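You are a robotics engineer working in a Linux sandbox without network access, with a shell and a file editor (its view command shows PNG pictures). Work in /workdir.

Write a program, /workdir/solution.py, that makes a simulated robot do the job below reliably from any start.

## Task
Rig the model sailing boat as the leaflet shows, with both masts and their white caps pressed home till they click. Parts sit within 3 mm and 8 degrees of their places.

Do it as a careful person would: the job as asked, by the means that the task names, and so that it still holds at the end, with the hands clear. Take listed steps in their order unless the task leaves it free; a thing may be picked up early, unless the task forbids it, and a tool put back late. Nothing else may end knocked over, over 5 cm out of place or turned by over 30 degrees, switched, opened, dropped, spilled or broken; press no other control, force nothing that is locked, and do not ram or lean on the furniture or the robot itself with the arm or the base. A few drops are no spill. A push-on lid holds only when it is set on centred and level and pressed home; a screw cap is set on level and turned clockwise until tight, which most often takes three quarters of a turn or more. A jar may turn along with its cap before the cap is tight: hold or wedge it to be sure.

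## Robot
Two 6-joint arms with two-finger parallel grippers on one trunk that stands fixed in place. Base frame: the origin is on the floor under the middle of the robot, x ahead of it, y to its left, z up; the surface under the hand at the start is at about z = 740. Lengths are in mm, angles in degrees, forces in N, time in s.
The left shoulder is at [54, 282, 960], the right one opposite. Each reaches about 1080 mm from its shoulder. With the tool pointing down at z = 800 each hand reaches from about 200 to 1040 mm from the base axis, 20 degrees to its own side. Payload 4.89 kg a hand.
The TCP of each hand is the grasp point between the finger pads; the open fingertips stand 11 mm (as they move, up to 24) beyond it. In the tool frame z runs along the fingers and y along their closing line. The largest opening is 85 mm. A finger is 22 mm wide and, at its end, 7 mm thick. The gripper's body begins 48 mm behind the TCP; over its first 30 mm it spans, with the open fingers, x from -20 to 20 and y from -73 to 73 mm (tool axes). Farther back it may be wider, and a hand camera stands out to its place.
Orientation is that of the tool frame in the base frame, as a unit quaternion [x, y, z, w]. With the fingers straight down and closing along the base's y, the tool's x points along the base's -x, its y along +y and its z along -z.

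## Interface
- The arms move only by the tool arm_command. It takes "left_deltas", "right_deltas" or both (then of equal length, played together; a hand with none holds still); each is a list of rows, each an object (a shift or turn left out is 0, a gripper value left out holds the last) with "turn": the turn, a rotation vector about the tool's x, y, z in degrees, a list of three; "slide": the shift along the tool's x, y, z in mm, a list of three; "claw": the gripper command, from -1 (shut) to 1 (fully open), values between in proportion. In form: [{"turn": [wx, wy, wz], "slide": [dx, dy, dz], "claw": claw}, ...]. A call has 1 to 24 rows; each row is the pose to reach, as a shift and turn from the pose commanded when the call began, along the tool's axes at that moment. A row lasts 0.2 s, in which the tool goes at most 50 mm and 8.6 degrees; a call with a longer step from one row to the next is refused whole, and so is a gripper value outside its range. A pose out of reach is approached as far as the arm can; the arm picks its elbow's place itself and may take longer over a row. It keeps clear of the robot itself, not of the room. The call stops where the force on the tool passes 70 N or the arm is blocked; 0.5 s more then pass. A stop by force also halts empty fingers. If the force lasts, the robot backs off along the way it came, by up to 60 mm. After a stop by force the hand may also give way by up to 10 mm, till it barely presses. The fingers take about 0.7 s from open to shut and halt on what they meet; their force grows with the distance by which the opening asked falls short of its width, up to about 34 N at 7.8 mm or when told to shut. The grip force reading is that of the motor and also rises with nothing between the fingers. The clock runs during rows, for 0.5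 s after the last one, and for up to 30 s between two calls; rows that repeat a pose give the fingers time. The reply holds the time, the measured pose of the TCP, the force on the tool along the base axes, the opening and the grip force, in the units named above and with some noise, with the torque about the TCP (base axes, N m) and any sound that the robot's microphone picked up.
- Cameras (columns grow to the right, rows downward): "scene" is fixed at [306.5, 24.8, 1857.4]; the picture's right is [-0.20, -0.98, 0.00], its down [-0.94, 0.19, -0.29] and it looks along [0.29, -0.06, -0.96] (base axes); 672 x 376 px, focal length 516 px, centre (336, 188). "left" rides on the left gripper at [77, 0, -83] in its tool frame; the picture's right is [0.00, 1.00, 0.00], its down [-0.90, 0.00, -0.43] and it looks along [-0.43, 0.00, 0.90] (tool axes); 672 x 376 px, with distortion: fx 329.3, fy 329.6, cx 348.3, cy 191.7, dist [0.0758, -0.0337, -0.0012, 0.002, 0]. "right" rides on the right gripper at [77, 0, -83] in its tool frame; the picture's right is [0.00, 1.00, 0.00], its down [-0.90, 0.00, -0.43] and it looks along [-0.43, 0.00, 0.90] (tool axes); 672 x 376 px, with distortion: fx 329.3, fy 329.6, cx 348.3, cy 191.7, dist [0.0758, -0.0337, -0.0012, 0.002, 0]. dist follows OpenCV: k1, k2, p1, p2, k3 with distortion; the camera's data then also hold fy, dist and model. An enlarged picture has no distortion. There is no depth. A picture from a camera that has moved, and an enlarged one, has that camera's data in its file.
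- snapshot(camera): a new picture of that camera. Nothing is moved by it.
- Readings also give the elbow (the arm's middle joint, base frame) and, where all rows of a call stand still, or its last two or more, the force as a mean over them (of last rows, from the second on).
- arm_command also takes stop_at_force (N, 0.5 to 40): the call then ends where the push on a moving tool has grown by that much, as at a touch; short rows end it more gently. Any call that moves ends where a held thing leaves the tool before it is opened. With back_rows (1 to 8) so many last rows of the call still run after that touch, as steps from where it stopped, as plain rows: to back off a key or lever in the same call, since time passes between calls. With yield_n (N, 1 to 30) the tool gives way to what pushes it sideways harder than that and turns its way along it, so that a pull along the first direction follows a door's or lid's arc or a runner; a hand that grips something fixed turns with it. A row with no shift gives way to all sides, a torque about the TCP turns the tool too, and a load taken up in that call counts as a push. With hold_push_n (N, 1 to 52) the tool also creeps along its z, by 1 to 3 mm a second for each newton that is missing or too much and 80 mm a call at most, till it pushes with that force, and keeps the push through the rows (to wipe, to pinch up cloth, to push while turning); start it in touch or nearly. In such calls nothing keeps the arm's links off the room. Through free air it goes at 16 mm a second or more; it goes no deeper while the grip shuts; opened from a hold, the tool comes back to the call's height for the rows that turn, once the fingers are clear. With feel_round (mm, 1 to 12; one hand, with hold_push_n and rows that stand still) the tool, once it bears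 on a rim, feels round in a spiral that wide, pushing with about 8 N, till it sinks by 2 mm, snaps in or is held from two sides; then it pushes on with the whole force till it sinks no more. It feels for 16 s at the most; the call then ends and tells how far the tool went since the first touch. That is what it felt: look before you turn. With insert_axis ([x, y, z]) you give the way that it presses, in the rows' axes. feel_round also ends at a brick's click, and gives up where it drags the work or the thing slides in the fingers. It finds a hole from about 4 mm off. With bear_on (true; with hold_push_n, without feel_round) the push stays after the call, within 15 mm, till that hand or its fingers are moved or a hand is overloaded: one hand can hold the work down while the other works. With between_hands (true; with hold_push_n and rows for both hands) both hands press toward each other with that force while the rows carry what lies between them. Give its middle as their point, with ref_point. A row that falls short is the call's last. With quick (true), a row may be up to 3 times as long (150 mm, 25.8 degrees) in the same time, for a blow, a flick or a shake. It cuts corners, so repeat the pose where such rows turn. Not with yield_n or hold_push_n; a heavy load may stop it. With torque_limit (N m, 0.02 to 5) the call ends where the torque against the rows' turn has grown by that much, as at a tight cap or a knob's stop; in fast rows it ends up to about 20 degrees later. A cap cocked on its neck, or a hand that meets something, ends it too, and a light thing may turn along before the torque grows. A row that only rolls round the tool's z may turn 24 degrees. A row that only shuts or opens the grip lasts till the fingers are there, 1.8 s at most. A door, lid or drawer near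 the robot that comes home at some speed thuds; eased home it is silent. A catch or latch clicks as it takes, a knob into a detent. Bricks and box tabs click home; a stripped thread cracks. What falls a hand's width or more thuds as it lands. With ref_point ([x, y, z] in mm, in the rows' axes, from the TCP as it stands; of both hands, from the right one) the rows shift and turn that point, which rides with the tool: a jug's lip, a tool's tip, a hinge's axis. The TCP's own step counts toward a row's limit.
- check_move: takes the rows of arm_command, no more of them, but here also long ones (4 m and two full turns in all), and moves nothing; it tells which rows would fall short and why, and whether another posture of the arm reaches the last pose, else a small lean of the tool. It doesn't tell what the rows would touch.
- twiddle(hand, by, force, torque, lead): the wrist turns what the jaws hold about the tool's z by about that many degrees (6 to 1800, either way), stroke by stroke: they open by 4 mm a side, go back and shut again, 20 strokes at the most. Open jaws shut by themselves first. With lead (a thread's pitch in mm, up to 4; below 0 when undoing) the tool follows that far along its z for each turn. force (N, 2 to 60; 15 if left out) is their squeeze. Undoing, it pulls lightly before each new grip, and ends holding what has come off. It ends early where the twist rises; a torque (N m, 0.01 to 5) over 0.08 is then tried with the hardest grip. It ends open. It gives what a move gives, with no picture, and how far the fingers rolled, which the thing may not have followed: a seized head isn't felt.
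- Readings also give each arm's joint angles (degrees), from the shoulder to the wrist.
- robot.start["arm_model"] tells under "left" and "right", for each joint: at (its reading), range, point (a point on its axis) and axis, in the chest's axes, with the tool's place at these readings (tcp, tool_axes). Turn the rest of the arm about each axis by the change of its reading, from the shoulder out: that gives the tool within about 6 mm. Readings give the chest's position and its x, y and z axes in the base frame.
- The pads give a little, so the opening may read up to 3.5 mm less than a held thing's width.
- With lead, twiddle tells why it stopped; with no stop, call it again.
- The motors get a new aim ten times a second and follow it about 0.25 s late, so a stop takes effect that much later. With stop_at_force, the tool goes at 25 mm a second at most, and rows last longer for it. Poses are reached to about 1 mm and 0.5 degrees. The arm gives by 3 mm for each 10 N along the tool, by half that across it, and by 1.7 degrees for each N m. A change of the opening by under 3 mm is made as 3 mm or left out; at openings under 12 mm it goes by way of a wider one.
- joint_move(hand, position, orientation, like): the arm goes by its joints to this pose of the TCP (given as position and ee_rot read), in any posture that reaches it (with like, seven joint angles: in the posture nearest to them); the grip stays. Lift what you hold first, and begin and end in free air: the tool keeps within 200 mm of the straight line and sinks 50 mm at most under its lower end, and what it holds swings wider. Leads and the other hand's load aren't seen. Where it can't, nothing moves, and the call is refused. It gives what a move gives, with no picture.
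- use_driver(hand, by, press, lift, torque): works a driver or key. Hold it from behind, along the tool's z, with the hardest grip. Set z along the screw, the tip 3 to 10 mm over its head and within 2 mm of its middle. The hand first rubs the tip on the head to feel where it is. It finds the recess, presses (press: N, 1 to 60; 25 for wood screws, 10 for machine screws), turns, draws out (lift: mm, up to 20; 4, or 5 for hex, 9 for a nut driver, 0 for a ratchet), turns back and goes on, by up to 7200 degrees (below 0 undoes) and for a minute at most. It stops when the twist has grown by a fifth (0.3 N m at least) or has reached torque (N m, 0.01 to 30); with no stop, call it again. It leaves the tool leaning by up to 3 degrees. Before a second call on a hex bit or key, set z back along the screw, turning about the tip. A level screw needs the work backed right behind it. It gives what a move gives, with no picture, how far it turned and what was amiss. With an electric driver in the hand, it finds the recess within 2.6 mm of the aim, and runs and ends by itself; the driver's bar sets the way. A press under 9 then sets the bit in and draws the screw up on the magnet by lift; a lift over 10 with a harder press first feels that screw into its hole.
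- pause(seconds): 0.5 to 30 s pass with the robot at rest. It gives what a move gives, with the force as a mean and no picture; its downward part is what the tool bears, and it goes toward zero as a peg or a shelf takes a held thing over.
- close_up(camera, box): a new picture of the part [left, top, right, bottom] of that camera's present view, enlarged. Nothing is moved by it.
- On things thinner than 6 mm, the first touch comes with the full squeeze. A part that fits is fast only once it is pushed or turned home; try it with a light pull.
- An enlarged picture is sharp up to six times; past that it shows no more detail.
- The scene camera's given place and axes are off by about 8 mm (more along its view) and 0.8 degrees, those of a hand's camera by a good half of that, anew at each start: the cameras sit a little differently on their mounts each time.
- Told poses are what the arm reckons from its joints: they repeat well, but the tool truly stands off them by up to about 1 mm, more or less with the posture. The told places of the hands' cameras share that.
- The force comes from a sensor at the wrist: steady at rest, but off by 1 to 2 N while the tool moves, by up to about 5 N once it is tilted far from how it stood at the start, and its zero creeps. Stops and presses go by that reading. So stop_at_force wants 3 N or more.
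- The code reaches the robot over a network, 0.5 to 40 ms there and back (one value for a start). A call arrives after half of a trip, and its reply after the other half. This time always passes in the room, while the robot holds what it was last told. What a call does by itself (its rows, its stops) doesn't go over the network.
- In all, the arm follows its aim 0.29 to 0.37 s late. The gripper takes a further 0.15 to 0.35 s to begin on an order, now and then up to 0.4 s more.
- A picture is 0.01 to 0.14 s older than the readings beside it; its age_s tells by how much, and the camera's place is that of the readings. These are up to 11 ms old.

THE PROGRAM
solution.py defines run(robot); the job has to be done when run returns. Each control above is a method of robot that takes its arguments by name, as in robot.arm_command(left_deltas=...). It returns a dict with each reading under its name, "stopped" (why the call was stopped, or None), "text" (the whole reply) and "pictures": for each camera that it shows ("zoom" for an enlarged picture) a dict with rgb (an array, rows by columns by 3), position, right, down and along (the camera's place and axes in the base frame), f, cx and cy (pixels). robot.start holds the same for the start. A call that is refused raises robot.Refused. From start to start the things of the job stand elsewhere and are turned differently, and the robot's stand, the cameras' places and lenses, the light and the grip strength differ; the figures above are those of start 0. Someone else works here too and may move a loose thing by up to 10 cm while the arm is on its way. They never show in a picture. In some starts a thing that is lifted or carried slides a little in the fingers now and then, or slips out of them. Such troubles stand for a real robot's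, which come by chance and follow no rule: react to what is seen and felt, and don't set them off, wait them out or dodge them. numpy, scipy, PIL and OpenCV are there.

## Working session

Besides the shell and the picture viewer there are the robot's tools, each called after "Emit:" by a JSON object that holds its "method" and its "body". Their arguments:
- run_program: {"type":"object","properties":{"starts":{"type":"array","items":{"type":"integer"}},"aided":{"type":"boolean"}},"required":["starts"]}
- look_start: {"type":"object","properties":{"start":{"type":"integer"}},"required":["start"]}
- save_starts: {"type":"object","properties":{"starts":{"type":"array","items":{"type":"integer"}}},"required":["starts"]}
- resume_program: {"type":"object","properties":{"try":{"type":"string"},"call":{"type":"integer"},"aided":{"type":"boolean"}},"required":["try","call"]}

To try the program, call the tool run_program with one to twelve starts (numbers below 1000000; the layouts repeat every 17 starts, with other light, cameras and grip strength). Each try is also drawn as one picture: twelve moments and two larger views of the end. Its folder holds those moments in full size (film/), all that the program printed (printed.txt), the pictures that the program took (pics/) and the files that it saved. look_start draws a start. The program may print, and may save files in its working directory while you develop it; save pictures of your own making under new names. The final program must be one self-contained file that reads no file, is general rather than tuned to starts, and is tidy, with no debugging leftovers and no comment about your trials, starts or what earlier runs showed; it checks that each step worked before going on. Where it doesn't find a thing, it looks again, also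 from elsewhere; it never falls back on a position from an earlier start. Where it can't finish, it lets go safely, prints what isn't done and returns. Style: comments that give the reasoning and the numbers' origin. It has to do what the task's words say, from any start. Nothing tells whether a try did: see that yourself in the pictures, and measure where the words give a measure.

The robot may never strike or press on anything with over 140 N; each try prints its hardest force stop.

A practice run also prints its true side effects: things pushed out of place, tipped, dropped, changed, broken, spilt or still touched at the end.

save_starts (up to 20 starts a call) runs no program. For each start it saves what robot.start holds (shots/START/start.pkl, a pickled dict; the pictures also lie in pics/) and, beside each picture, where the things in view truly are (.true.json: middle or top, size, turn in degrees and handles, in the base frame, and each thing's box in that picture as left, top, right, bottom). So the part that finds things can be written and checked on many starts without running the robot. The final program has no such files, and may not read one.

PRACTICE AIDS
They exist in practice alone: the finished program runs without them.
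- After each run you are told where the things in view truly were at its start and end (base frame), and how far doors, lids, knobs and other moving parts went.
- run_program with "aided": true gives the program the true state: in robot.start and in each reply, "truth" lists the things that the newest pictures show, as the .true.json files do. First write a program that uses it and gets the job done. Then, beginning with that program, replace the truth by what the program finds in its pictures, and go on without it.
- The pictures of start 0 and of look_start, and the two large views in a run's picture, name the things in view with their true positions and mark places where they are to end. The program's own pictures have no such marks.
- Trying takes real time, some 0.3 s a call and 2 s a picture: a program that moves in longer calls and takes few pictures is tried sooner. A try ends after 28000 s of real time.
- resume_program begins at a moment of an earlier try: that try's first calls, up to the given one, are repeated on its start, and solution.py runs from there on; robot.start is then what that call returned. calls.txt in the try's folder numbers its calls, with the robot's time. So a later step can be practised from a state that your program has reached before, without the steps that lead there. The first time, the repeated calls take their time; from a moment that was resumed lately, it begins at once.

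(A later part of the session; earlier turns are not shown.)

```bash
cd /workdir && cat src/d_arm.py src/e_scene.py
```

```text
# ---------------------------------------------------------------------------- arms

# Link lengths, as robot.start["arm_model"] gives them.
UPPER_ARM, FOREARM, WRIST_TO_TCP = 425.0, 392.2, 242.0
UPPER_ARM_ASIDE, WRIST_ASIDE, WRIST_AHEAD = 138.0, 133.3, 99.7
REACH = 808.0               # shoulder to wrist; at 817 the elbow is straight
LINK = 62.0                 # radius that covers the links and their joint housings
ROLL_LIMIT = 170.0          # the last joint stops at 175


def lean_and_yaw(R):
    """Tool axes as a lean of the fingers off the vertical (rotation vector) and a yaw."""
    lean = swing(-Z, R[:3, 2])
    x = turn(-lean) @ -R[:3, 0]
    return lean, np.degrees(np.arctan2(x[1], x[0]))


def tool_axes(lean, yaw):
    return turn(lean) @ turn(np.multiply.outer(yaw, Z)) @ DOWN


def wrap(degrees):
    return (degrees + 180) % 360 - 180


class Arm:
    """One arm: its readings, its inverse kinematics and its basic moves."""

    def __init__(self, robot, side):
        self.robot, self.side = robot, side
        self.sign = 1 if side == "left" else -1
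        self.base = np.add(robot.start["chest position"], robot.start["arm_model"][side]["point"][0])
        self.camera_error = np.eye(4)   # true camera in the told camera's axes, found by calibration
        self.bias = np.zeros(3)         # added to the told places, so that both arms agree
        self.clicked = False            # set when a push fit is heard to snap
        self.read(robot.start)
        self.unloaded = self.force
        self.mount = inverse(self.tool) @ told_camera(robot.start["pictures"][side])
        self.home = pose((380, self.sign * 560, 1150), tool_axes(0 * Z, self.sign * 20))

    def read(self, reply):
        self.tool = pose(reply[self.side + "_position"] + self.bias, Rotation.from_quat(reply[self.side + "_ee_rot"]).as_matrix())
        self.force = np.array(reply[self.side + "_contact_force"], float)
        self.opening = max(0.0, reply[self.side + "_opening"])
        return self.listen(reply)

    def listen(self, reply):
        self.clicked |= bool(re.search("heard:.*(snap|click)", reply.get("text", "")))
        return reply

    @property
    def pose(self):
        return self.tool

    @property
    def body(self):
        """The gripper and the links."""
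        links = Model(1e3)
        for a, b in itertools.pairwise(self.posture(self.tool)[2]):
            links.rod(a - 45 * unit(b - a), b + 45 * unit(b - a), 46, outline=False)
        return gripper_model(round(self.opening)).solids.at(self.tool) + links.solids

    def skin(self, tool, opening, bare=False):
        """Surface points of the gripper (bare: without its fingers) and, roughly, of the links."""
        axes = np.vstack([steps(a, b, 25) for a, b in itertools.pairwise(self.posture(tool)[2])])
        hand = gripper_model(round(opening)).skin
        hand = hand[hand[:, 2] < -120] if bare else hand
        return np.vstack([apply(tool, hand), (axes[:, None] + 50 * COMPASS[::3]).reshape(-1, 3)])

    def posture(self, tools):
        """Elbow-up solution for tool poses: shoulder-to-wrist stretch, wrist roll, and the joints' places."""
        z = tools[..., :3, 2]
        hub = tools[..., :3, 3] - WRIST_TO_TCP * z - self.base
        radius = np.maximum(norm(hub[..., :2]), WRIST_ASIDE + 1)
        pan = np.arctan2(hub[..., 1], hub[..., 0]) + self.sign * np.arcsin(WRIST_ASIDE / radius)
        across = np.stack([-np.sin(pan), np.cos(pan), 0 * pan], -1)
        ahead = unit(np.cross(z, across))
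        bend = hub - WRIST_AHEAD * ahead
        wrist = bend + self.sign * WRIST_ASIDE * across
        stretch = norm(wrist)
        along = np.minimum((stretch ** 2 + UPPER_ARM ** 2 - FOREARM ** 2) / (2 * stretch), UPPER_ARM)[..., None]
        elbow = along * unit(wrist) + np.sqrt(UPPER_ARM ** 2 - along ** 2) * np.cross(unit(wrist), across)
        roll = np.degrees(np.arctan2(np.sum(tools[..., :3, 1] * ahead, -1), -np.sum(tools[..., :3, 0] * ahead, -1)))
        # The wrist locks up when the fingers point along the elbow's axis, and the gripper meets the
        # forearm when they point back at it; these, and a tightly folded arm, count like too far a stretch.
        awkward = np.max([500 * (abs(np.sum(z * across, -1)) - 0.93), 300 * (np.sum(z * unit(elbow - wrist), -1) - 0.55), 230 - stretch], 0)
        shoulder = -self.sign * UPPER_ARM_ASIDE * across
        return np.maximum(stretch, REACH + awkward), roll, self.base + np.stack([shoulder, shoulder + elbow, elbow, wrist, bend, hub], -2)

    def reaches(self, tools, spare=0.0):
        stretch, roll, _ = self.posture(tools)
        return (stretch < REACH - spare) & (abs(roll) < ROLL_LIMIT - spare / 3)

    def send(self, tools, claw=None, **options):
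        """One call through the given tool poses, which are taken relative to where the tool is."""
        relative = inverse(self.tool) @ np.asarray(tools)
        rows = [{"slide": T[:3, 3].tolist(), "turn": turn_of(T[:3, :3]).tolist()} for T in relative]
        if claw is not None:
            rows[0]["claw"] = float(claw)
        return self.read(self.robot.arm_command(**{self.side + "_deltas": rows}, **options))

    def between(self, a, b, step, turn_step=7.5):
        """Tool poses from a (left out) to b: straight, and rolling the way the wrist can."""
        (lean0, yaw0), (lean1, yaw1) = lean_and_yaw(a), lean_and_yaw(b)
        if angle(a[:3, 0], b[:3, 0]) + angle(a[:3, 2], b[:3, 2]) < 20:
            spin = wrap(yaw1 - yaw0)
        else:
            roll = self.posture(a)[1] - self.posture(b)[1]      # the joint counts against the yaw
            spin = roll + wrap(yaw1 - yaw0 - roll)
        n = int(np.ceil(max(norm(b[:3, 3] - a[:3, 3]) / step, (abs(spin) + norm(lean1 - lean0)) / turn_step, 1)))
        t = np.arange(1, n + 1) / n
        return pose(a[:3, 3] + np.outer(t, b[:3, 3] - a[:3, 3]),
                    tool_axes(lean0 + np.outer(t, lean1 - lean0), yaw0 + t * spin))

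    def move(self, *goals, step=45.0, opening=None):
        """Go through free air by straight legs; a row is repeated at each corner so it isn't cut."""
        rows, at = [], self.tool
        for goal in goals:
            rows += list(self.between(at, goal, step)) + [goal]
            at = goal
        while rows:
            # A call's rows are turns from its first pose, so they must stay short of a half turn.
            count = min(len(rows), 22)
            reply = self.send(rows[:count], None if opening is None else claw_for(opening))
            rows = rows[count:]
            if reply["stopped"]:
                raise Trouble(f"the {self.side} arm was stopped on its way")
        # After a push the commanded pose is no longer the true one; a second call makes up for that.
        if 3 < norm(self.tool[:3, 3] - goals[-1][:3, 3]) < 40:
            self.glide(goals[-1], step=8, stop_at_force=15)
        if norm(self.tool[:3, 3] - goals[-1][:3, 3]) > 6:
            raise Trouble(f"the {self.side} arm fell short of its goal")
        self.unloaded = self.force      # the sensor's zero depends on how the tool is turned

    def glide(self, *goals, step=1.3, **options):
        """A short, slow move by straight legs, in one call."""
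        legs = list(itertools.pairwise((self.tool,) + goals))
        step = max(step, sum(norm(b[:3, 3] - a[:3, 3]) for a, b in legs) / (23 - len(legs)))
        spin = max(2.5, sum(norm(turn_of(a[:3, :3].T @ b[:3, :3])) for a, b in legs) / 8)
        return self.send([T for a, b in legs for T in self.between(a, b, step, spin)][:23] + [goals[-1]], **options)

    def set_fingers(self, opening):
        """Open or shut where the hand is; 0 squeezes with full force."""
        return self.send([self.tool] * 2, claw_for(opening))


def claw_for(opening):
    return np.clip(opening / 42.6 - 1, -1, 1)


def told_camera(picture):
    u, _, vt = np.linalg.svd(np.column_stack([picture[k] for k in ("right", "down", "along")]))
    return pose(picture["position"], u @ vt)


# ---------------------------------------------------------------------------- the things on the table

class Thing:
    """A model and its pose, which is kept relative to whatever carries it."""

    def __init__(self, name, model):
        self.name, self.model = name, model
        self.offset = self.carrier = None
        self.doubtful = True            # it has to be looked for before it is touched

    @property
    def pose(self):
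        return self.offset if self.carrier is None else self.carrier.pose @ self.offset

    @property
    def middle(self):
        return apply(self.pose, self.model.middle[None])[0]

    def put(self, T, carrier=None):
        self.carrier, self.offset = carrier, T if carrier is None else inverse(carrier.pose) @ T


Grip = collections.namedtuple("Grip", "tool point width cost")


def grips_at(points, closings, width, bites, cost=0.0, asides=(0,)):
    """Every way, 15 degrees apart, to pinch at the points.

    bite is how far the fingertips go past the point, aside how far it lies off the pads' middle line.
    """
    for point, closing, bite, aside, around in itertools.product(points, closings, bites, asides, range(0, 360, 15)):
        z = turn(around * closing) @ axes_along(closing)[:, 0]
        R = np.column_stack([np.cross(closing, z), closing, z])
        yield Grip(pose(point + R @ (aside, 0, bite - fingertip(width)), R), np.array(point, float), width,
                   cost + 0.3 * (max(bites) - bite))


class Part(Thing):
    """A part of the kit.

    It belongs at goal in the frame of its base and is let go at one of its landings from there.  It first meets
    its seat entry above that, at its points mating.  twins are its symmetries and rests its places
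    in the fixtures.  A part with a crown can be pushed home by that point; one that clicks has to be.
    """

    def __init__(self, name, model, base, goal, entry, mating, grips, twins=(np.eye(3),), rests=(),
                 landings=(np.eye(4),), crown=None, clicks=False):
        super().__init__(name, model)
        self.base, self.goal, self.entry, self.mating = base, goal, entry, np.array(mating, float)
        self.grips, self.twins, self.rests = list(grips), pose(R=twins), rests
        self.floors = {0, PLATE_TOP} | {round(apply(rest, model.skin)[:, 2].min()) for rest in rests}
        self.landings = np.vstack([landing @ (self.twins if len(twins) <= 4 else self.twins[::5]) for landing in landings])
        self.crown, self.clicks = crown, clicks
        self.grip = self.gripped = None         # the grip it is held by, and its pose in the hand just after
        self.setbacks = 0                       # troubles since it was gripped
        self.moves = 0                          # how often it was put down on the table
        self.clicked = self.done = False
        self.tries = 0
        self.failures = collections.Counter()   # by the point gripped

    @property
    def held(self):
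        return isinstance(self.carrier, Arm)

    @property
    def ready(self):
        """Is all in place that is to carry it?"""
        return all(base.done for base in self.bases()[1:])

    def seat(self):
        return self.base.pose @ self.goal

    def bases(self):
        """What the part is to rest on, from the hull up."""
        return (self.base.bases() if isinstance(self.base, Part) else []) + [self.base]

    def near_seat(self, T):
        return self.ready and norm(T[:3, 3] - self.seat()[:3, 3]) < 9

    def nearest_seat(self):
        """Of the poses in which it would look seated, the one that is turned least from its own."""
        seats = self.seat() @ self.twins
        return seats[norm(turn_of(seats[:, :3, :3] @ self.pose[:3, :3].T)).argmin()]

    def note(self, T):
        """Take it to be at T; if that is its seat, it rides there, in the one of its symmetries that the goal names."""
        self.put(T)
        self.doubtful = False
        if self.ready and self.sits():
            self.put(T @ inverse(self.nearest_seat()) @ self.seat(), self.base)

    def sits(self):
        """Is it in its place?  The task allows 3 mm and 8 degrees; the rest is left for errors of measuring."""
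        seat = self.nearest_seat()
        return (not self.held and norm(self.pose[:3, 3] - seat[:3, 3]) < 2.4
                and norm(apply(self.pose, self.mating) - apply(seat, self.mating)).max() < 3.5
                and norm(turn_of(seat[:3, :3] @ self.pose[:3, :3].T)) < 6.5)

    def started(self):
        """Is it far enough into its seat to be pushed home?"""
        seat = self.nearest_seat()
        off = (apply(self.pose, self.mating) - apply(seat, self.mating)).mean(0)
        return self.crown is not None and norm(off[:2]) < 4.5 and off[2] < 9.5 and angle(self.pose[:3, 2], Z) < 15


def kit_for(hull):
    """The parts in the leaflet's order."""
    half_turns, spins = turn([0 * Z, 180 * Z]), round_about(Z, 6)
    radial, corners = round_about(Z, 15)[:, :, 0], (-7, 7)

    # The slot is so close under the hull's side that the hand must lean outward by 6 degrees and hold
    # the board by its end, where the finger passes between two pins.  The board drops the last 2 mm.
    # Leaning by 10 it goes in less deep, but the hand may then slant toward the bow, which adds reach.
    grips = [*grips_at(patch((-49, 49), [0], [14]), (Y, -Y), 6, (2.5,)),
             *grips_at(patch((0, -42, 42), [0], [0]), (Z, -Z), 32, (2,), 3)]
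    landings = [pose((0, 0.4, drop - 16), turn(lean * X)) @ pose(16 * Z) for lean, drop in ((6, 2), (10, 4.5))]
    parts = [Part("name board", board_model(), hull, spot(0, SLOT_Y, SLOT_FLOOR + 16), 7, patch((-55, 55), [0], [-16]), grips,
                  half_turns, [spot(*BOARD_REST, PLATE_TOP + 16, -90)], landings, 16 * Z)]

    # What is round and lies on its side is stood up by a slanting hand, with the pads' corners.
    # If it has rolled against something, it is first fetched out by its ends.
    keg = keg_model()
    grips = [*grips_at([7 * Z, -7 * Z], radial, 22, (4, 8)), *grips_at([0 * Z], radial, 22, (5,), 4, corners + (0,)),
             *grips_at([0 * Z], (Z, -Z), 36, (0, 4), 8, corners + (0,))]
    for x, name in zip(RING_X, ("aft keg", "forward keg")):
        parts.append(Part(name, keg, hull, spot(x, 0, SOLE + 18), 71 - SOLE, [0 * Z], grips, np.vstack([spins, spins @ turn(180 * X)])))

    thwarts = {}
    for colour, rest in zip(STATION, (64, 120, 176)):
        spread = PIN_SPREAD[colour]
        grips = [grip for y in (0, 10, -10, 20, -20, 29, -29) for grip in grips_at([y * Y], (X, -X), 26, (2.5, 5), abs(y) / 8)]
        grips += grips_at([0 * Z], (Y, -Y), 2 * spread + 16, (2.5, 5), 3) if spread < 31 else []
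        grips += grips_at([spread * Y, -spread * Y], (Z, -Z), 6.8, (6,), 8)
        thwarts[colour] = Part(colour + " thwart", thwart_model(colour), hull, spot(STATION[colour], 0, GUNWALE + 3.5), 12,
                               [spread * Y, -spread * Y], grips, np.vstack([half_turns, half_turns @ turn(180 * X)]),
                               [spot(0, rest, RAIL_TOP + 3.4, -90)])
    parts += thwarts.values()

    pole = pole_model()
    grips = [grip for y in (25, 40, 55, 70, 110) for closing in round_about(Y, 15)[:, :, 0]
             for grip in grips_at([y * Y], [closing], 10.7, (4,), abs(y - 50) / 8 + 40 * abs(closing[0] * closing[2]))]
    grips += [*grips_at([0 * Z], radial, 18, (3,), 25), *grips_at([0 * Z], (Z, -Z), 11, (4,), 25)]
    for i, x in enumerate(POLE_X):
        parts.append(Part(f"pole {i + 1}", pole, hull, spot(x, -half_beam(x), GUNWALE + 5.5), 16, [0 * Y, 2 * half_beam(x) * Y],
                          grips, turn([0 * Y, 180 * Y]), [spot(-118, 265 + 32 * k, RAIL_TOP + 5.5, -90) for k in range(6)]))

    foot = [-PEG * Z]
    grips = [*grips_at([24 * Z], (Y, -Y), 15.7, (6, 10)), *grips_at([9 * Z], (Y, -Y), 15.7, (5,), 4),
             *grips_at([(-50, 0, 10.7)], round_about(turn(-13 * Y) @ X, 30) @ Y, 8, (3,), 12),
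             *grips_at([-16 * Z], (X, -X), PEG_WIDTH, (3,), 8)]
    parts.append(Part("steering oar", oar_model(), thwarts["orange"], spot(0, 0, 3.5), PEG, foot, grips,
                      rests=[spot(*OAR_SOCKET, SOCKET_TOP, -90)]))

    # Only the masthead and the collar are free of the sail.
    masts = []
    for name, colour, thwart, socket in zip(("mainsail", "foresail"), MAST_TOP, ("green", "yellow"), MAST_SOCKETS):
        top = MAST_TOP[colour]
        grips = [*grips_at([(top - 13) * Z], radial, 12, (4, 10)), *grips_at([5.5 * Z], radial, 15, (4.5,)),
                 *grips_at([(top - 10) * Z], radial, 12, (3.3,), 30, corners), *grips_at([5.5 * Z], radial, 15, (4,), 30, corners)]
        masts.append(Part(name, mast_model(colour), thwarts[thwart], spot(0, 0, 3.5, SAIL_TURN), PEG, foot, grips,
                          rests=[spot(*socket, SOCKET_TOP, SAIL_TURN - 90) @ pose(R=turn(2 * Y))], crown=(top + 10) * Z, clicks=True))

    cap = cap_model()
    grips = [*grips_at([8 * Z], radial, 18, (3, 5.5)), *grips_at([8 * Z], radial, 18, (4.5,), 4, corners),
             *grips_at([9.2 * Z], (Z, -Z), 18.4, (0, 4), 8, corners + (0,))]
    return parts + masts + [Part(mast.name + "'s cap", cap, mast, spot(0, 0, top), 10, [0 * Z], grips, spins, crown=18.4 * Z, clicks=True)
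                            for mast, top in zip(masts, MAST_TOP.values())]


class Scene:
    """What is known of the table, and whether an arm can pass there."""

    def __init__(self, robot):
        self.robot = robot
        self.arms = [Arm(robot, "left"), Arm(robot, "right")]
        self.hull, self.fixtures = Thing("hull", hull_model()), Thing("fixtures", fixtures_model())
        self.easel, self.neighbour = Thing("easel", easel_model()), Thing("next table", neighbour_model())
        self.parts = kit_for(self.hull)

    def known(self, *but):
        things = [self.hull, self.fixtures, self.easel, self.neighbour] + self.parts
        return [thing for thing in things if thing.offset is not None and thing not in but]

    def solids(self, *but):
        return sum((thing.model.solids.at(thing.pose) for thing in self.known(*but)), Solids())

    def skin(self, *but):
        return np.vstack([NOWHERE] + [apply(thing.pose, thing.model.skin) for thing in self.known(*but)])

    def other(self, arm):
        return self.arms[1 - self.arms.index(arm)]

    def load(self, arm):
        return next((part for part in self.parts if part.carrier is arm), None)

    def on_table(self, points, margin=0.0):
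        low, high = np.transpose([TABLE_X, TABLE_Y])
        q = apply(inverse(self.fixtures.pose), points)[:, :2]
        return ((q > low + margin) & (q < high - margin)).all(1)

    def obstacles(self, arm, *but):
        """Surface points of all that an arm must not touch, the other arm too."""
        other = self.other(arm)
        return np.vstack([self.skin(self.load(arm), *but), other.skin(other.tool, other.opening)])

    def clearance(self, arm, tools, opening, points, load=None, enough=-1e3):
        """Least gap from the arm, and from a held part, to the table and the points; 30 at the most."""
        solids = gripper_model(round(opening)).solids + (load.model.solids.at(load.offset) if load else Solids())
        corners = solids.corners().reshape(-1, 3)
        low, high, least = corners.min(0) - 30, corners.max(0) + 30, 30.0
        sparse = points[points[:, 2] > TABLE + 30][::7]
        for tool, joints in zip(tools, arm.posture(tools)[2]):
            q = (points - tool[:3, 3]) @ tool[:3, :3]
            q = q[((q > low) & (q < high)).all(1)]
            least = min(least, apply(tool, corners)[:, 2].min() - TABLE, solids.gap(q, 30), joints[:, 2].min() - LINK - TABLE)
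            for a, b in itertools.pairwise(joints):
                along = np.clip((sparse - a) @ (b - a) / np.sum((b - a) ** 2), 0, 1)
                least = min(least, norm(sparse - a - along[:, None] * (b - a)).min(initial=1e3) - LINK)
            if least < enough:
                break
        return least

    def route(self, arm, start, goal, opening):
        """Corners of a clear way to the goal: straight, else over the top, else round by the side."""
        load, points = self.load(arm), self.obstacles(arm)
        margin = min(22, self.clearance(arm, np.array([start, goal]), opening, points, load) - 1.5)

        def corner(T, height, inward):
            by = inward * unit((arm.base - T[:3, 3]) * (1, 1, 0))
            return shifted(T, by + max(0, height - T[2, 3]) * Z)

        def routes():
            yield [goal]
            for rise, inward in sorted(itertools.product(range(0, 330, 45), (0, 70, 150)), key=sum):
                height = min(start[2, 3], goal[2, 3]) + rise
                yield [corner(start, height, inward), corner(goal, height, inward), goal]
            for _ in range(150):
                a, b = (shifted(T, RANDOM.uniform((-120, -120, 0), (120, 120, 200))) for T in (start, goal))
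                between = pose(RANDOM.uniform((400, -350, 950), (800, 350, 1200)), arm.between(a, b, 1e3, 40)[0, :3, :3])
                yield [a, between, b, goal] if RANDOM.random() < 0.5 else [a, b, goal]

        for corners in routes():
            tools = np.vstack([arm.between(a, b, 18) for a, b in itertools.pairwise([start] + corners)])
            if arm.reaches(tools, -6).all() and self.clearance(arm, tools, opening, points, load, margin) >= margin:
                return corners
        if start is arm.home or goal is arm.home:
            raise Trouble(f"no clear way for the {arm.side} arm")
        return self.route(arm, start, arm.home, opening) + self.route(arm, arm.home, goal, opening)

    def travel(self, arm, goal, opening=None):
        """Move through free air, setting the fingers on the way unless they hold something."""
        loaded = self.load(arm) is not None
        corners = self.route(arm, arm.tool, goal, arm.opening if opening is None else max(opening, arm.opening))
        arm.move(*corners, step=30 if loaded else 45, opening=None if loaded else opening)

    def give_way(self, to):
        """Park the other arm."""
        arm = self.other(to)
        if norm(arm.tool[:3, 3] - arm.home[:3, 3]) > 20 and not self.load(arm):
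            self.travel(arm, arm.home)
```

```bash
cd /workdir && cat src/f_looking.py
```

```text
# ---------------------------------------------------------------------------- looking

SURE = 0.6          # share of its edges that a true fit meets; false ones stay near 0.4 to 0.5
HULL_PLAY = (1.5, 1.5, 1, 0.2, 0.2, 0.4)    # how far the arms' errors may seem to move the hull
SMALL = 25.0        # from afar, a thing of less radius can't be told upright from upside down


def sighting(target, ways, yaws, distance, dip=19.0):
    """Tool poses whose camera looks at the target from the given directions.

    The line of sight runs dip degrees off the tool's axis, which is well above the fingers in the picture.
    """
    R = turn(swing(-Z, -ways)) @ turn(np.multiply.outer(yaws, Z)) @ DOWN @ turn(dip * Y)
    return pose(target + distance * ways - R @ CAMERA[:3, 3], R)


def jittered(model, T, shift, twist, count=800):
    spread = RANDOM.normal(size=(count, 6)) * np.repeat([shift, twist], 3) * RANDOM.random((count, 1))
    return T @ pose(model.middle + spread[:, :3], turn(spread[:, 3:])) @ pose(-model.middle)


class Lookout(Scene):
    """Finds the things with the hand cameras."""

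    def shoot(self, arm, points, margin=14.0):
        """An enlarged picture of the points, with a margin in millimetres round them."""
        whole = self.robot.start["pictures"][arm.side]
        size = np.array(np.shape(whole["rgb"])[1::-1], float)
        q = apply(inverse(arm.tool @ arm.mount @ arm.camera_error), points)
        depth = np.maximum(q[:, 2:], 30)
        uv, pad = q[:, :2] / depth * whole["f"] + (whole["cx"], whole["cy"]), margin / depth * whole["f"]
        low, high = np.clip((uv - pad).min(0), 0, size), np.clip((uv + pad).max(0), 0, size)
        extent = size * np.clip(max((high - low) / size), 0.2, 1)
        corner = np.clip((low + high - extent) / 2, 0, size - extent)
        return self.zoom(arm, np.concatenate([corner, corner + extent]))

    def zoom(self, arm, box):
        reply = arm.listen(self.robot.close_up(camera=arm.side, box=[int(round(v)) for v in box]))
        return View(reply["pictures"]["zoom"], arm, self.other(arm).body)

    def viewpoints(self, arm, target, distance):
        slant, bearing, yaw = patch((5, 20, 35, 50), range(0, 360, 30), range(0, 360, 30)).T
        ways = (turn(bearing[:, None] * Z) @ turn(slant[:, None] * Y))[:, :, 2]
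        tools = sighting(target, ways, yaw, distance)
        ok = arm.reaches(tools, 8) & (tools[:, 2, 2] < -0.55)
        return tools[ok], ways[ok]

    def take_post(self, points, but=(), unlike=(), margin=14.0, apart=32.0, avoid=NOWHERE):
        """Bring a free arm's camera to where it sees the points well, apart degrees from the directions unlike."""
        target = points.mean(0)
        distance = 170 + 1.2 * (norm(points - target).max() + margin)
        options = []
        for arm in [arm for arm in self.arms if not self.load(arm)]:
            for further in (0, 70, 150):
                tools, ways = self.viewpoints(arm, target, distance + further)
                cost = (further / 6 + angle(ways, Z) / 3 + angle(tools[:, :3, 2], -Z) / 4 + norm(tools[:, :3, 3] - arm.tool[:3, 3]) / 40
                        + abs(arm.posture(tools)[1] - arm.posture(arm.tool)[1]) / 12)
                for way in unlike:
                    cost += 2 * np.maximum(apart - angle(ways, way), 0)
                options += [(c, arm, tool) for c, tool in zip(cost, tools)]
        busy = [arm for arm in self.arms if self.load(arm)]
        solids = sum((arm.body for arm in busy), self.solids(*but))
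        skin, best = np.vstack([self.skin(), avoid] + [arm.skin(arm.tool, arm.opening) for arm in busy]), (np.inf,)
        for cost, arm, tool in sorted(options, key=lambda option: option[0])[:600]:
            if cost > best[0]:
                break
            cost += 110 * solids.hide(points, (tool @ CAMERA)[:3, 3]).mean()
            if cost < best[0] and self.clearance(arm, tool[None], 85, skin) > 28:
                best = cost, arm, tool
        if len(best) == 1:
            raise Trouble("no viewpoint")
        self.give_way(best[1])
        self.travel(*best[1:], 60)
        return best[1]

    def look(self, points, but=(), unlike=(), margin=14.0):
        return self.shoot(self.take_post(points, but, unlike, margin), points, margin)

    def survey(self):
        """Picture the whole table from 470 mm above it, in overlapping strips and from alternate sides."""
        views = []
        for arm in self.arms:
            if self.load(arm):
                continue
            self.give_way(arm)
            for x, y in ((600, 550), (780, 420), (600, 290), (760, 160), (600, 30)):
                eye, aim = np.array([x, arm.sign * y, TABLE + 470]), np.array([x / 2 + 360, arm.sign * y, TABLE])
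                self.travel(arm, sighting(aim, unit(eye - aim), -arm.sign * 90.0, norm(eye - aim), 15), 85)
                views += [self.zoom(arm, box) for box in ((0, 30, 356, 229), (316, 30, 672, 229))]
        return views

    def candidates(self, thing, views, hints=(), anywhere=False):
        """Possible poses of a thing, best first: near the hinted poses, or anywhere in the views."""
        model, riders = thing.model, [part for part in self.parts if part.carrier is thing]
        solids = self.solids(thing, *riders)
        masks = masks_for(views, self.skin(*[t for t in self.known() if t is not self.fixtures]),
                          self.skin(self.fixtures, thing, *riders))
        poses = list(hints)
        for hint in hints:
            poses += list(search(model, jittered(model, hint, 8, 8), masks, 3.5, 16))
        if anywhere:
            seeds = guesses(model, masks, 20000)
            middles, lowest = apply(seeds, model.middle[None])[:, 0], apply(seeds, model.marks)[..., 2].min(1)
            gaps = cKDTree(self.skin(thing, *riders)).query(middles, distance_upper_bound=model.radius + 5)[0]
            # Leave out guesses that are off the table, inside something or up in the air.
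            seeds = seeds[self.on_table(middles) & (gaps > 0.7 * np.ptp(model.skin, axis=0).min() / 2)
                          & ((lowest < TABLE + 3) | np.isfinite(gaps))]
            poses += list(search(model, seeds, masks, 3 + model.radius / 20, 60)) if len(seeds) else []
        around = self.solids(thing, self.neighbour, *riders)
        fits = [refine(model, T, views, solids) for T in poses]
        fits = [next((option for option in self.settled(thing, fit, views, solids) if self.plausible(thing, option.pose, around)), None)
                for fit in fits]
        # A white or brown thing in the shade may lose its colour; a big one is never all in the shade.
        fits = [fit for fit in fits if fit and (model.radius < SMALL or thing.near_seat(fit.pose) or tint(model, fit.pose, views, solids) > 0.15)]
        if not fits:
            return []
        poses = np.array([fit.pose for fit in fits])
        merits = np.array([fit.support for fit in fits]) + 0.3 * rate(model, poses, masks, 1.2)
        for hint in hints:                                      # things mostly stay where they were
            merits += 0.15 * (norm(apply(poses, model.middle[None]) - apply(hint, model.middle[None]))[:, 0] < 4)
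        return [fits[i] for i in distinct(model, poses, merits, 6, 6)]

    def settled(self, part, fit, views, solids):
        """Most things rest level, on the table or a fixture: such poses near a fit that the pictures allow, then the fit."""
        model = part.model
        ups = np.vstack([model.ups, -model.ups]) @ fit.pose[:3, :3].T
        up, middle = ups[ups[:, 2].argmax()], apply(fit.pose, [model.middle])[0]
        if angle(up, Z) < 16 and fit.support > SURE - 0.2:
            level = pose(middle, turn(swing(up, Z))) @ shifted(fit.pose, -middle)
            way = middle - views[0].eye if len(views) == 1 else -Z          # one picture tells depth poorly
            rises = [TABLE + floor - apply(level, model.marks)[:, 2].min() for floor in part.floors]
            options = [refine(model, shifted(level, way * rise / min(way[2], -0.5 * norm(way))), views, solids, (3, 3, 0.15, 0.1, 0.1, 4))
                       for rise in rises if abs(rise) < 11.5 and not part.near_seat(level)]
            options.sort(key=lambda option: -option.support)
            options.append(refine(model, level, views, solids, (2, 2, 2, 0.1, 0.1, 4)))
            yield from (option for option in options if option.support > fit.support - 0.05)
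        yield fit

    def plausible(self, thing, T, solids):
        """A part can't be inside another or in the table, and doesn't hang in the air."""
        skin = apply(T, np.vstack([thing.model.skin[::3], thing.model.solids.frames[:, :3, 3]]))
        gap, height = solids.gap(skin, 10), skin[:, 2].min() - TABLE
        if thing.held:
            return -2 < gripper_model(round(thing.grip.width)).solids.at(thing.carrier.tool).gap(skin, 5) < 2.5
        if thing.near_seat(T):
            return True     # the models have no holes for pins and pegs
        return gap > -3 and height > -3 and min(gap, height) < 6 and self.on_table(skin.mean(0)[None])[0]

    def agree(self, views, things, place):
        """Correct the poses of the hull and of what sits on it by the first view, and the other views by them.

        The arms' errors differ by a millimetre or two from view to view; this takes them out round the
        given place.  Tells for each thing whether it is where it was thought to be, or out of sight.
        """
        there = []
        for thing in things:
            play = HULL_PLAY if thing is self.hull else (2, 2, 0.3, 0.7, 0.7, 3) if thing.clicks else (0.6, 0.6, 0.3, 0.3, 0.3, 0.7)
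            for view in views:
                trust = np.array(play if view is views[0] else (1.5, 1.5, 1.5, 0.1, 0.1, 0.1))
                fit = refine(thing.model, thing.pose, [view], self.solids(thing), trust, pose(place))
                if fit.support < SURE + 0.08 and fit.seen >= 60:
                    wider = polish(thing.model, thing.pose, [view], self.solids(thing), trust * (2, 2, 1, 1, 1, 1), pose(place), tries=25)
                    fit = wider if wider.support > fit.support + 0.04 else fit
                if view is views[0]:
                    there.append(fit.support > SURE - 0.1 or fit.seen < 60)
                    if fit.support > SURE - 0.1:
                        thing.put(fit.pose, thing.carrier)
                elif fit.support > SURE - 0.1:
                    view.told = thing.pose @ inverse(fit.pose) @ view.told
        return there

    def confirm(self, thing, T):
        """Look closely from two sides at where a part should be; note its pose if it is there or near by."""
        for _ in range(3):
            views, marks = [], apply(T, thing.model.marks)
            for _ in range(2):
                views.append(self.look(marks, [thing], [unit(view.eye - marks.mean(0)) for view in views]))
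            if thing.ready and norm(marks.mean(0) - thing.seat()[:3, 3]) < 120:
                self.agree(views, thing.bases(), thing.seat()[:3, 3])
            hints = [T] + [rest for rest in self.rests(thing) if norm(rest[:3, 3] - T[:3, 3]) < 50][:1]
            fits = self.candidates(thing, views, hints)
            if not fits or fits[0].support < SURE + 0.05 or thing.model.radius < SMALL:
                fits = self.candidates(thing, views, hints, anywhere=True)
            # A fit counts only where the pictures were aimed at it, and so show all of it.
            aimed = [fit for fit in fits[:2] if norm(apply(fit.pose, thing.model.marks).mean(0) - marks.mean(0)) < 12]
            if aimed and aimed[0].support > SURE and (aimed[0] is fits[0] or thing.model.radius < SMALL):
                thing.note(aimed[0].pose)
                return True
            if not fits or fits[0].support < SURE - 0.1 or aimed and aimed[0] is fits[0]:
                break
            T = fits[0].pose
        return False

    def rests(self, part):
        """The places in the fixtures that are for such a part and that no other has taken."""
        rests = [self.fixtures.pose @ rest for rest in part.rests]
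        return [T for T in rests if self.plausible(part, T, self.solids(part))]

    def find(self, part, views=None):
        """Look for a part where it was, then round that place, then all over the table."""
        last, part.doubtful = part.pose, True
        if last is not None and self.confirm(part, last):
            return
        for attempt in range(3):
            if attempt or views is None:
                views = self.survey() if attempt or last is None else self.look_round(last[:3, 3])
            for fit in self.candidates(part, views, self.rests(part), anywhere=True)[:4]:
                if self.confirm(part, fit.pose):
                    return
        raise Trouble(f"the {part.name} was not found")

    def look_round(self, place):
        """Three wide views of the table within 150 mm of a place."""
        points, views = np.append(place[:2], TABLE + 20) + patch((-90, 90), (-90, 90), [0]), []
        for _ in range(3):
            views.append(self.look(points, self.parts, [unit(view.eye - points.mean(0)) for view in views], margin=60))
        return views

    def find_standing(self, thing, views, within_x, within_y):
        """The hull or the fixtures, which stand level on the table, turned any way."""
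        x, y, yaw = patch(steps(*within_x, 25), steps(*within_y, 25), range(0, 360, 10)).T
        seeds = pose(np.column_stack([x, y, TABLE + 0 * x]), turn(yaw[:, None] * Z))
        masks = masks_for(views, loose=self.skin(thing, self.fixtures, *self.parts))
        fits = [refine(thing.model, T, views, trust=(8, 8, 2, 0.3, 0.3, 3))
                for T in search(thing.model, seeds, masks, 14, 30, (1, 1, 0, 0, 0, 1))]
        merits = rate(thing.model, np.array([fit.pose for fit in fits]), masks, 2.5)
        return fits[merits.argmax()]

    def calibrate_camera(self, arm):
        """Five views of the hull, turned as far from each other as the arm allows; returns where they put it."""
        target = apply(self.hull.pose, [GUNWALE * Z])[0]
        tools = self.viewpoints(arm, target, 330)[0]
        tools = tools[(tools[:, 2, 3] > TABLE + 270) & (tools[:, 2, 2] < -0.75)]    # above the masts and the easel
        chosen = [tools[tools[:, 2, 2].argmin()]]
        while len(chosen) < 5:
            apart = np.min([norm(turn_of(tools[:, :3, :3] @ T[:3, :3].T)) for T in chosen], 0)
            chosen.append(tools[apart.argmax()])
        self.give_way(arm)
        views = []
        for tool in sorted(chosen, key=lambda T: arm.posture(T)[1]):
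            self.travel(arm, tool, 85)
            views.append(self.zoom(arm, (150, 30, 550, 254)))
        self.hull.put(calibrate(arm, self.hull.model, self.hull.pose, views))
        return self.hull.pose[:3, 3]

    def take_stock(self):
        """Find everything, and calibrate both cameras on the way."""
        for arm in self.arms:
            arm.move(shifted(arm.tool, (TABLE + 390 - arm.tool[2, 3]) * Z), arm.home, opening=85)
        views = self.survey()
        self.hull.put(self.find_standing(self.hull, views, (400, 1000), (-350, 350)).pose)
        places = {arm: self.calibrate_camera(arm) for arm in self.arms[::-1]}
        for arm, place in places.items():
            arm.bias = arm.bias + (places[self.other(arm)] - place) / 2
        self.hull.put(pose(sum(places.values()) / 2, self.hull.pose[:3, :3]))
        self.hull.doubtful = False
        self.fixtures.put(self.find_standing(self.fixtures, views, (400, 1000), (-200, 200)).pose)
        self.spot_parts(views)
        for part in sorted(self.parts, key=lambda part: -part.model.radius):
            if part.doubtful:
                with contextlib.suppress(Trouble):      # it is looked for again when its turn comes
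                    self.find(part, views)

    def spot_parts(self, views):
        """Note what the survey shows of the easel and the parts."""
        self.neighbour.put(self.fixtures.pose)
        seeds = self.fixtures.pose @ pose(patch([0], steps(-80, 80, 3), [0]))
        self.easel.put(seeds[rate(self.easel.model, seeds, masks_for(views), 3).argmax()])
        # Big things first: what they explain can no longer pass for a keg or a cap.
        for part in sorted(self.parts, key=lambda part: -part.model.radius):
            rests = self.rests(part)[:1]
            fits = self.candidates(part, views, rests)
            if not fits or fits[0].support < SURE + 0.1:
                fits = self.candidates(part, views, rests, anywhere=True)
            if fits and fits[0].support > SURE - 0.1:
                part.put(fits[0].pose)
                part.doubtful = fits[0].support < SURE + 0.1 or part.model.radius < SMALL
```

```bash
cd /workdir && cat src/g_planning.py
```

```text
# ---------------------------------------------------------------------------- planning
# Costs are in one made-up unit, in which leaning the hand by 14 degrees costs 1.

SLACK, TIGHT = 5.0, 2.5     # room at each pad when closing in on a part, as a rule and at the least
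LOOSE = 3.5                 # and when letting it go
BACK = 60.0                 # how far off the hand waits before it closes in
RISE = 25.0                 # how far over its entry a part arrives and leaves
CRAWL = 3.0                 # how far a part under an overhang is raised before it is drawn out
REGRASP = 40.0              # cost of putting a part down, or handing it over, to grip it anew

Hold = collections.namedtuple("Hold", "arm grip landing")
# With a stage, the first hold only takes the part there: onto the table or, with a second hold, to the other hand.
Plan = collections.namedtuple("Plan", "cost first stage second")


def backed(tools, distance):
    return tools @ pose(-np.multiply.outer(distance, Z))


def raised(T, height):
    return shifted(T, np.multiply.outer(height, Z))


def strain(arm, tools, rise, lean=14.0):
    """What a tool pose costs in lean and reach; infinite if it or the ways to it are out of reach."""
    stretch, roll, joints = arm.posture(tools)
    cost = (angle(tools[..., :3, 2], -Z) / lean) ** 2 + np.maximum(stretch - 740, 0) / 8 + np.maximum(abs(roll) - 120, 0) / 10
    ok = (arm.reaches(tools, 3) & arm.reaches(backed(tools, BACK)) & arm.reaches(raised(tools, rise))
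          & (joints[..., 2].min(-1) > TABLE + LINK + 5))
    return np.where(ok, cost, np.inf)


def cramp(gap):
    """What a tight clearance costs; the models are good to a millimetre, and close moves stop at a touch."""
    return np.inf if gap < -0.8 else max(4 - gap, 0) ** 2 + 60 * max(0.6 - gap, 0)


def ranked(costs, extra, tries=20000):
    """Finite costs with their indices, least first, once extra(*index), which is slow to get, is added."""
    waiting = []
    for flat in np.argsort(costs, axis=None)[:tries]:
        index = np.unravel_index(flat, costs.shape)
        while waiting and waiting[0][0] <= costs[index] + 1:
            yield heapq.heappop(waiting)
        if np.isinf(costs[index]):
            break
        total = costs[index] + extra(*index)
        if np.isfinite(total):
            heapq.heappush(waiting, (total, index))
    yield from sorted(waiting)


def fits_hand(part, grip):
    """Can the open fingers slide onto the part, and does it touch only the pads once they are shut?"""
    skin = apply(inverse(grip.tool), part.model.skin)
    way_in = (skin + np.array([0, 12, 30])[:, None, None] * Z).reshape(-1, 3)
    return (gripper_model(round(grip.width)).solids[2:].gap(skin, 3) > 1
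            and gripper_model(round(grip.width + 2 * SLACK)).solids.gap(way_in, 3) > 1)


@functools.cache
def extremes(opening):
    """Corners of the pads, the cable plug and the camera: where the gripper first meets a table."""
    return gripper_model(opening).solids[[0, 1, -3, -2]].corners().reshape(-1, 3)


def hands_apart(giver, taker):
    """Least gap between two hands on one part, also while either of them comes or goes."""
    solids = gripper_model(round(giver.width + 2 * SLACK)).solids
    skin = gripper_model(round(taker.width + 2 * SLACK)).skin[::2]
    return min(solids.gap(apply(inverse(backed(giver.tool, a)) @ backed(taker.tool, b), skin), 40)
               for a, b in ((0, 0), (0, 40), (40, 0)))


def room(scene, arm, tool, opening, points, rise):
    """What the clearance costs at a tool pose and on the ways to it, along the fingers and from rise above."""
    tools = np.vstack([backed(tool, (0, 12, 35, BACK)), raised(tool, (rise / 3, rise))])
    return cramp(scene.clearance(arm, tools, opening, points[norm(points - tool[:3, 3]) < 650], enough=-0.8))


class Planner:
    """Chooses the arm and the grip for one part, and a change of grip where one will not do.

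    Options are indexed by arm (a, b), grip (g, h), landing (t) and stage (s).
    """

    def __init__(self, scene, part, ignoring=()):
        self.scene, self.part, self.arms = scene, part, scene.arms
        self.points, self.solids, self.rise = scene.skin(part, *ignoring), scene.solids(part), part.entry + RISE
        self.grips = part.grips + ([part.grip._replace(tool=inverse(part.offset))] if part.held else [])
        self.tools, self.landings = np.array([grip.tool for grip in self.grips]), part.seat() @ part.landings
        for name in ("grip_cost", "pick_cost", "place_cost"):
            setattr(self, name, functools.cache(getattr(self, name)))
        # The risks that go with a grip count half at the pick and half at the seat.
        risks = np.array([grip.cost + 12 * part.failures[tuple(grip.point)] for grip in self.grips]) / 2
        self.outlines = np.array([extremes(round(grip.width)) for grip in self.grips])
        self.picks = np.array([strain(arm, part.pose @ self.tools, self.rise) + risks for arm in self.arms])
        self.picks[:, apply(part.pose @ self.tools, self.outlines)[..., 2].min(1) < TABLE - 1] = np.inf
        self.places = np.array([strain(arm, self.landings @ self.tools[:, None], self.rise, 10 if part.clicks else 14) + risks[:, None]
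                                for arm in self.arms])
        if len(part.twins) <= 4:        # best by the first landing, and the same way round as it lay in the kit
            t = np.arange(len(part.landings))
            self.places += 8 * (t >= len(part.twins)) + 15 * (t % len(part.twins) > 0)
        if part.held:
            self.picks[:] = np.inf
            self.picks[self.arms.index(part.carrier), -1] = 0

    def grip_cost(self, g):
        return 0.0 if g == len(self.part.grips) or fits_hand(self.part, self.grips[g]) else np.inf

    def room(self, a, g, T, play=SLACK, rise=None):
        opening = self.grips[g].width + 2 * play
        return self.grip_cost(g) or room(self.scene, self.arms[a], T @ self.tools[g], opening, self.points, rise or self.rise)

    def pick_cost(self, a, g):
        return 0.0 if self.part.held else self.room(a, g, self.part.pose)

    def place_cost(self, a, g, t):
        cost = self.room(a, g, self.landings[t], LOOSE)
        return cost + (np.isfinite(cost) and self.blindness(g, raised(self.landings[t], self.part.entry + 9)))

    def blindness(self, g, T):
        """What it costs that the hand's camera sees little of the part at T or of its seat, or sees them side on."""
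        part, tool = self.part, T @ self.tools[g]
        eye, joint = (tool @ CAMERA)[:3, 3], apply(T, part.mating)
        solids = gripper_model(round(self.grips[g].width)).solids[:-2].at(tool) + part.model.solids.at(T) + self.solids
        cost = max(angle(eye - joint.mean(0), Z) - 50, 0) * 2
        for model, at in ((part.model, T), (part.base.model, part.base.pose)):
            points = outline(model.edges, at, eye)[0]
            points = points[norm(points[:, None] - joint).min(1) < 45]
            q = apply(inverse(tool @ CAMERA), points)
            seen = (abs(q[:, :2]) < q[:, 2:] * (0.95, 0.52)).all(1)
            cost += 250 * max(0.2 - np.sum(~solids.hide(points[seen], eye)) / len(points), 0)
        return cost

    def hold(self, a, g, t=None):
        return Hold(self.arms[a], self.grips[g], None if t is None else self.part.landings[t])

    def assorted(self, costs, extra):
        """The best option, with its cost, for each arm, point of the part, slant to its axis and side for the camera."""
        kinds = np.column_stack([[grip.point for grip in self.grips], np.round(angle(self.tools[:, :3, 2], Z) / 15),
                                 self.tools[:, 2, 0] > 0.01])
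        found = []
        for a, kind in itertools.product(range(2), np.unique(kinds, axis=0)):
            members = np.flatnonzero((kinds == kind).all(1))
            best = ranked(costs[a, members], lambda i, *t: extra(a, members[i], *t), 50)
            found += [(cost, (a, members[i], *t)) for cost, (i, *t) in itertools.islice(best, 1)]
        return sorted(found)

    def on_the_table(self, avoid=NOWHERE, anyhow=False, count=1500):
        """Random poses in which the part rests steadily on a free stretch of the table.

        anyhow: in any attitude instead, and as low there as the hand that holds it can come.
        """
        model, yaws = self.part.model, RANDOM.uniform(0, 360, count)
        if anyhow:
            R = tool_axes(RANDOM.normal(size=(count, 3)) * (35, 35, 0), yaws) @ self.part.offset[:3, :3]
            heights = np.hstack([R[:, 2] @ model.skin.T, R[:, 2] @ apply(self.tools[-1], self.outlines[-1]).T - 4])
        else:
            R = turn(yaws[:, None] * Z) @ turn(swing(RANDOM.choice(model.ups, count), Z)) @ RANDOM.choice(self.part.twins[:, :3, :3], count)
            heights = R[:, 2] @ model.skin.T
        stages = pose(RANDOM.uniform((330, -520, TABLE), (850, 520, TABLE), (count, 3)) - heights.min(1)[:, None] * Z, R)
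        skins = apply(stages, model.skin[::len(model.skin) // 40])
        free = cKDTree(np.vstack([self.points, avoid])[:, :2]).query(skins[..., :2])[0].min(1) > 40
        steady = np.ptp(heights, axis=1) < 2 * np.ptp(model.skin, axis=0).min()
        return stages[free & (steady | anyhow) & self.scene.on_table(skins.reshape(-1, 3), 60).reshape(count, -1).all(1)]

    def in_the_air(self, count=1500):
        """Random poses in front of the robot, above the masts."""
        places = RANDOM.uniform((450, -150, TABLE + 330), (680, 150, TABLE + 430), (count, 3))
        return pose(places, Rotation.random(count, RANDOM).as_matrix()) @ pose(-self.part.model.middle)

    def strains(self, options, stages, lean=14.0):
        """Cost of each option at each stage, as far as it is quick to get."""
        costs = np.zeros((len(options), len(stages)))
        for row, (cost, (a, g, *_)) in zip(costs, options):
            tools = stages @ self.tools[g]
            above = apply(tools, self.outlines[g])[..., 2].min(1) > TABLE
            row[:] = np.where(above, cost + strain(self.arms[a], tools, self.rise, lean), np.inf)
        return costs

    def direct(self):
        def extra(a, g, t):
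            return self.pick_cost(a, g) + (np.isfinite(self.pick_cost(a, g)) and self.place_cost(a, g, t))

        for cost, index in ranked(self.picks[..., None] + self.places, extra, 6000):
            return Plan(cost + 30 * self.part.held * self.part.setbacks, self.hold(*index), None, None)

    def by_the_table(self, gives, takes):
        stages = self.on_the_table()
        costs = self.strains(gives, stages) + self.strains(takes, stages).min(0) + REGRASP
        for cost, (i, s) in ranked(costs, lambda i, s: self.room(*gives[i][1], stages[s]), 3000):
            return Plan(cost, self.hold(*gives[i][1]), stages[s], None)

    def by_the_other_hand(self, gives, takes):
        stages = self.in_the_air()
        costs = self.strains(gives, stages, 28)[:, None] + self.strains(takes, stages, 28) + REGRASP
        for i, j in np.ndindex(costs.shape[:2]):
            (a, g), (b, h, _) = gives[i][1], takes[j][1]
            costs[i, j] += np.inf if a == b else cramp(hands_apart(self.grips[g], self.grips[h]) / 4 - 2)

        def extra(i, j, s):
            (a, g), (b, h, _) = gives[i][1], takes[j][1]
            ends = [(self.arms[a], stages[s] @ self.tools[g]), (self.arms[b], stages[s] @ self.tools[h])]
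            return sum(cramp(self.scene.clearance(arm, backed(tool, (0, BACK)), 40, np.vstack([self.points, other.skin(at, 40, bare=True)])) - 26)
                       for (arm, tool), (other, at) in (ends, ends[::-1]))

        for cost, (i, j, s) in ranked(costs, extra, 600):
            return Plan(cost, self.hold(*gives[i][1]), stages[s], self.hold(*takes[j][1]))

    def aside(self, avoid=NOWHERE):
        """Just put the part down somewhere free, where it is easier to get at."""
        gives = self.assorted(self.picks, self.pick_cost)
        for anyhow in (False, self.part.held):
            stages = self.on_the_table(avoid, anyhow)
            unsteady = angle(stages[:, :3, 2], Z) / 10 + (apply(stages, [self.part.model.middle])[:, 0, 2] - TABLE) / 3
            for cost, (i, s) in ranked(self.strains(gives, stages) + unsteady, lambda i, s: self.room(*gives[i][1], stages[s]), 3000):
                return Plan(cost, self.hold(*gives[i][1]), stages[s], None)
        if self.part.held:
            raise Trouble(f"no place was found to put the {self.part.name} down")
        raise HemmedIn(f"no way was found to grip the {self.part.name}")

    def squeeze_in(self, loose):
        """A hold with little slack and no room above, and the loose parts that have to go for it, as few as may be."""
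        def in_the_way(a, g):
            tool, opening = self.part.pose @ self.tools[g], self.grips[g].width + 2 * TIGHT
            return [other for other in loose
                    if room(self.scene, self.arms[a], tool, opening, apply(other.pose, other.model.skin), CRAWL) > REGRASP]

        def extra(a, g):
            cost = self.room(a, g, self.part.pose, TIGHT, CRAWL)
            return cost + (np.isfinite(cost) and 3 * REGRASP * len(in_the_way(a, g)))

        for _, index in ranked(self.picks, extra, 3000):
            return self.hold(*index), in_the_way(*index)
        return None, []

    def best(self):
        plans = [self.direct()]
        if not plans[0] or plans[0].cost > REGRASP + 10:
            good = np.where(self.places < self.places.min() + 14, self.places, np.inf)
            gives = self.assorted(self.picks, self.pick_cost)
            takes = self.assorted(good, self.place_cost) or self.assorted(self.places, self.place_cost)
            if not takes:
                raise Trouble(f"the {self.part.name}'s place is out of reach or blocked")
            plans.append(self.by_the_table(gives, takes[:40]))
            if self.part.model.radius > SMALL:
                plans.append(self.by_the_other_hand(gives[:40], takes[:40]))
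        plan = min(filter(None, plans), key=lambda plan: plan.cost, default=None)
        # Two changes of grip beat a very poor plan, unless the part has been moved about before.
        return plan if plan and (plan.cost < 2 * REGRASP + 20 or self.part.moves > 1) else self.aside()
```

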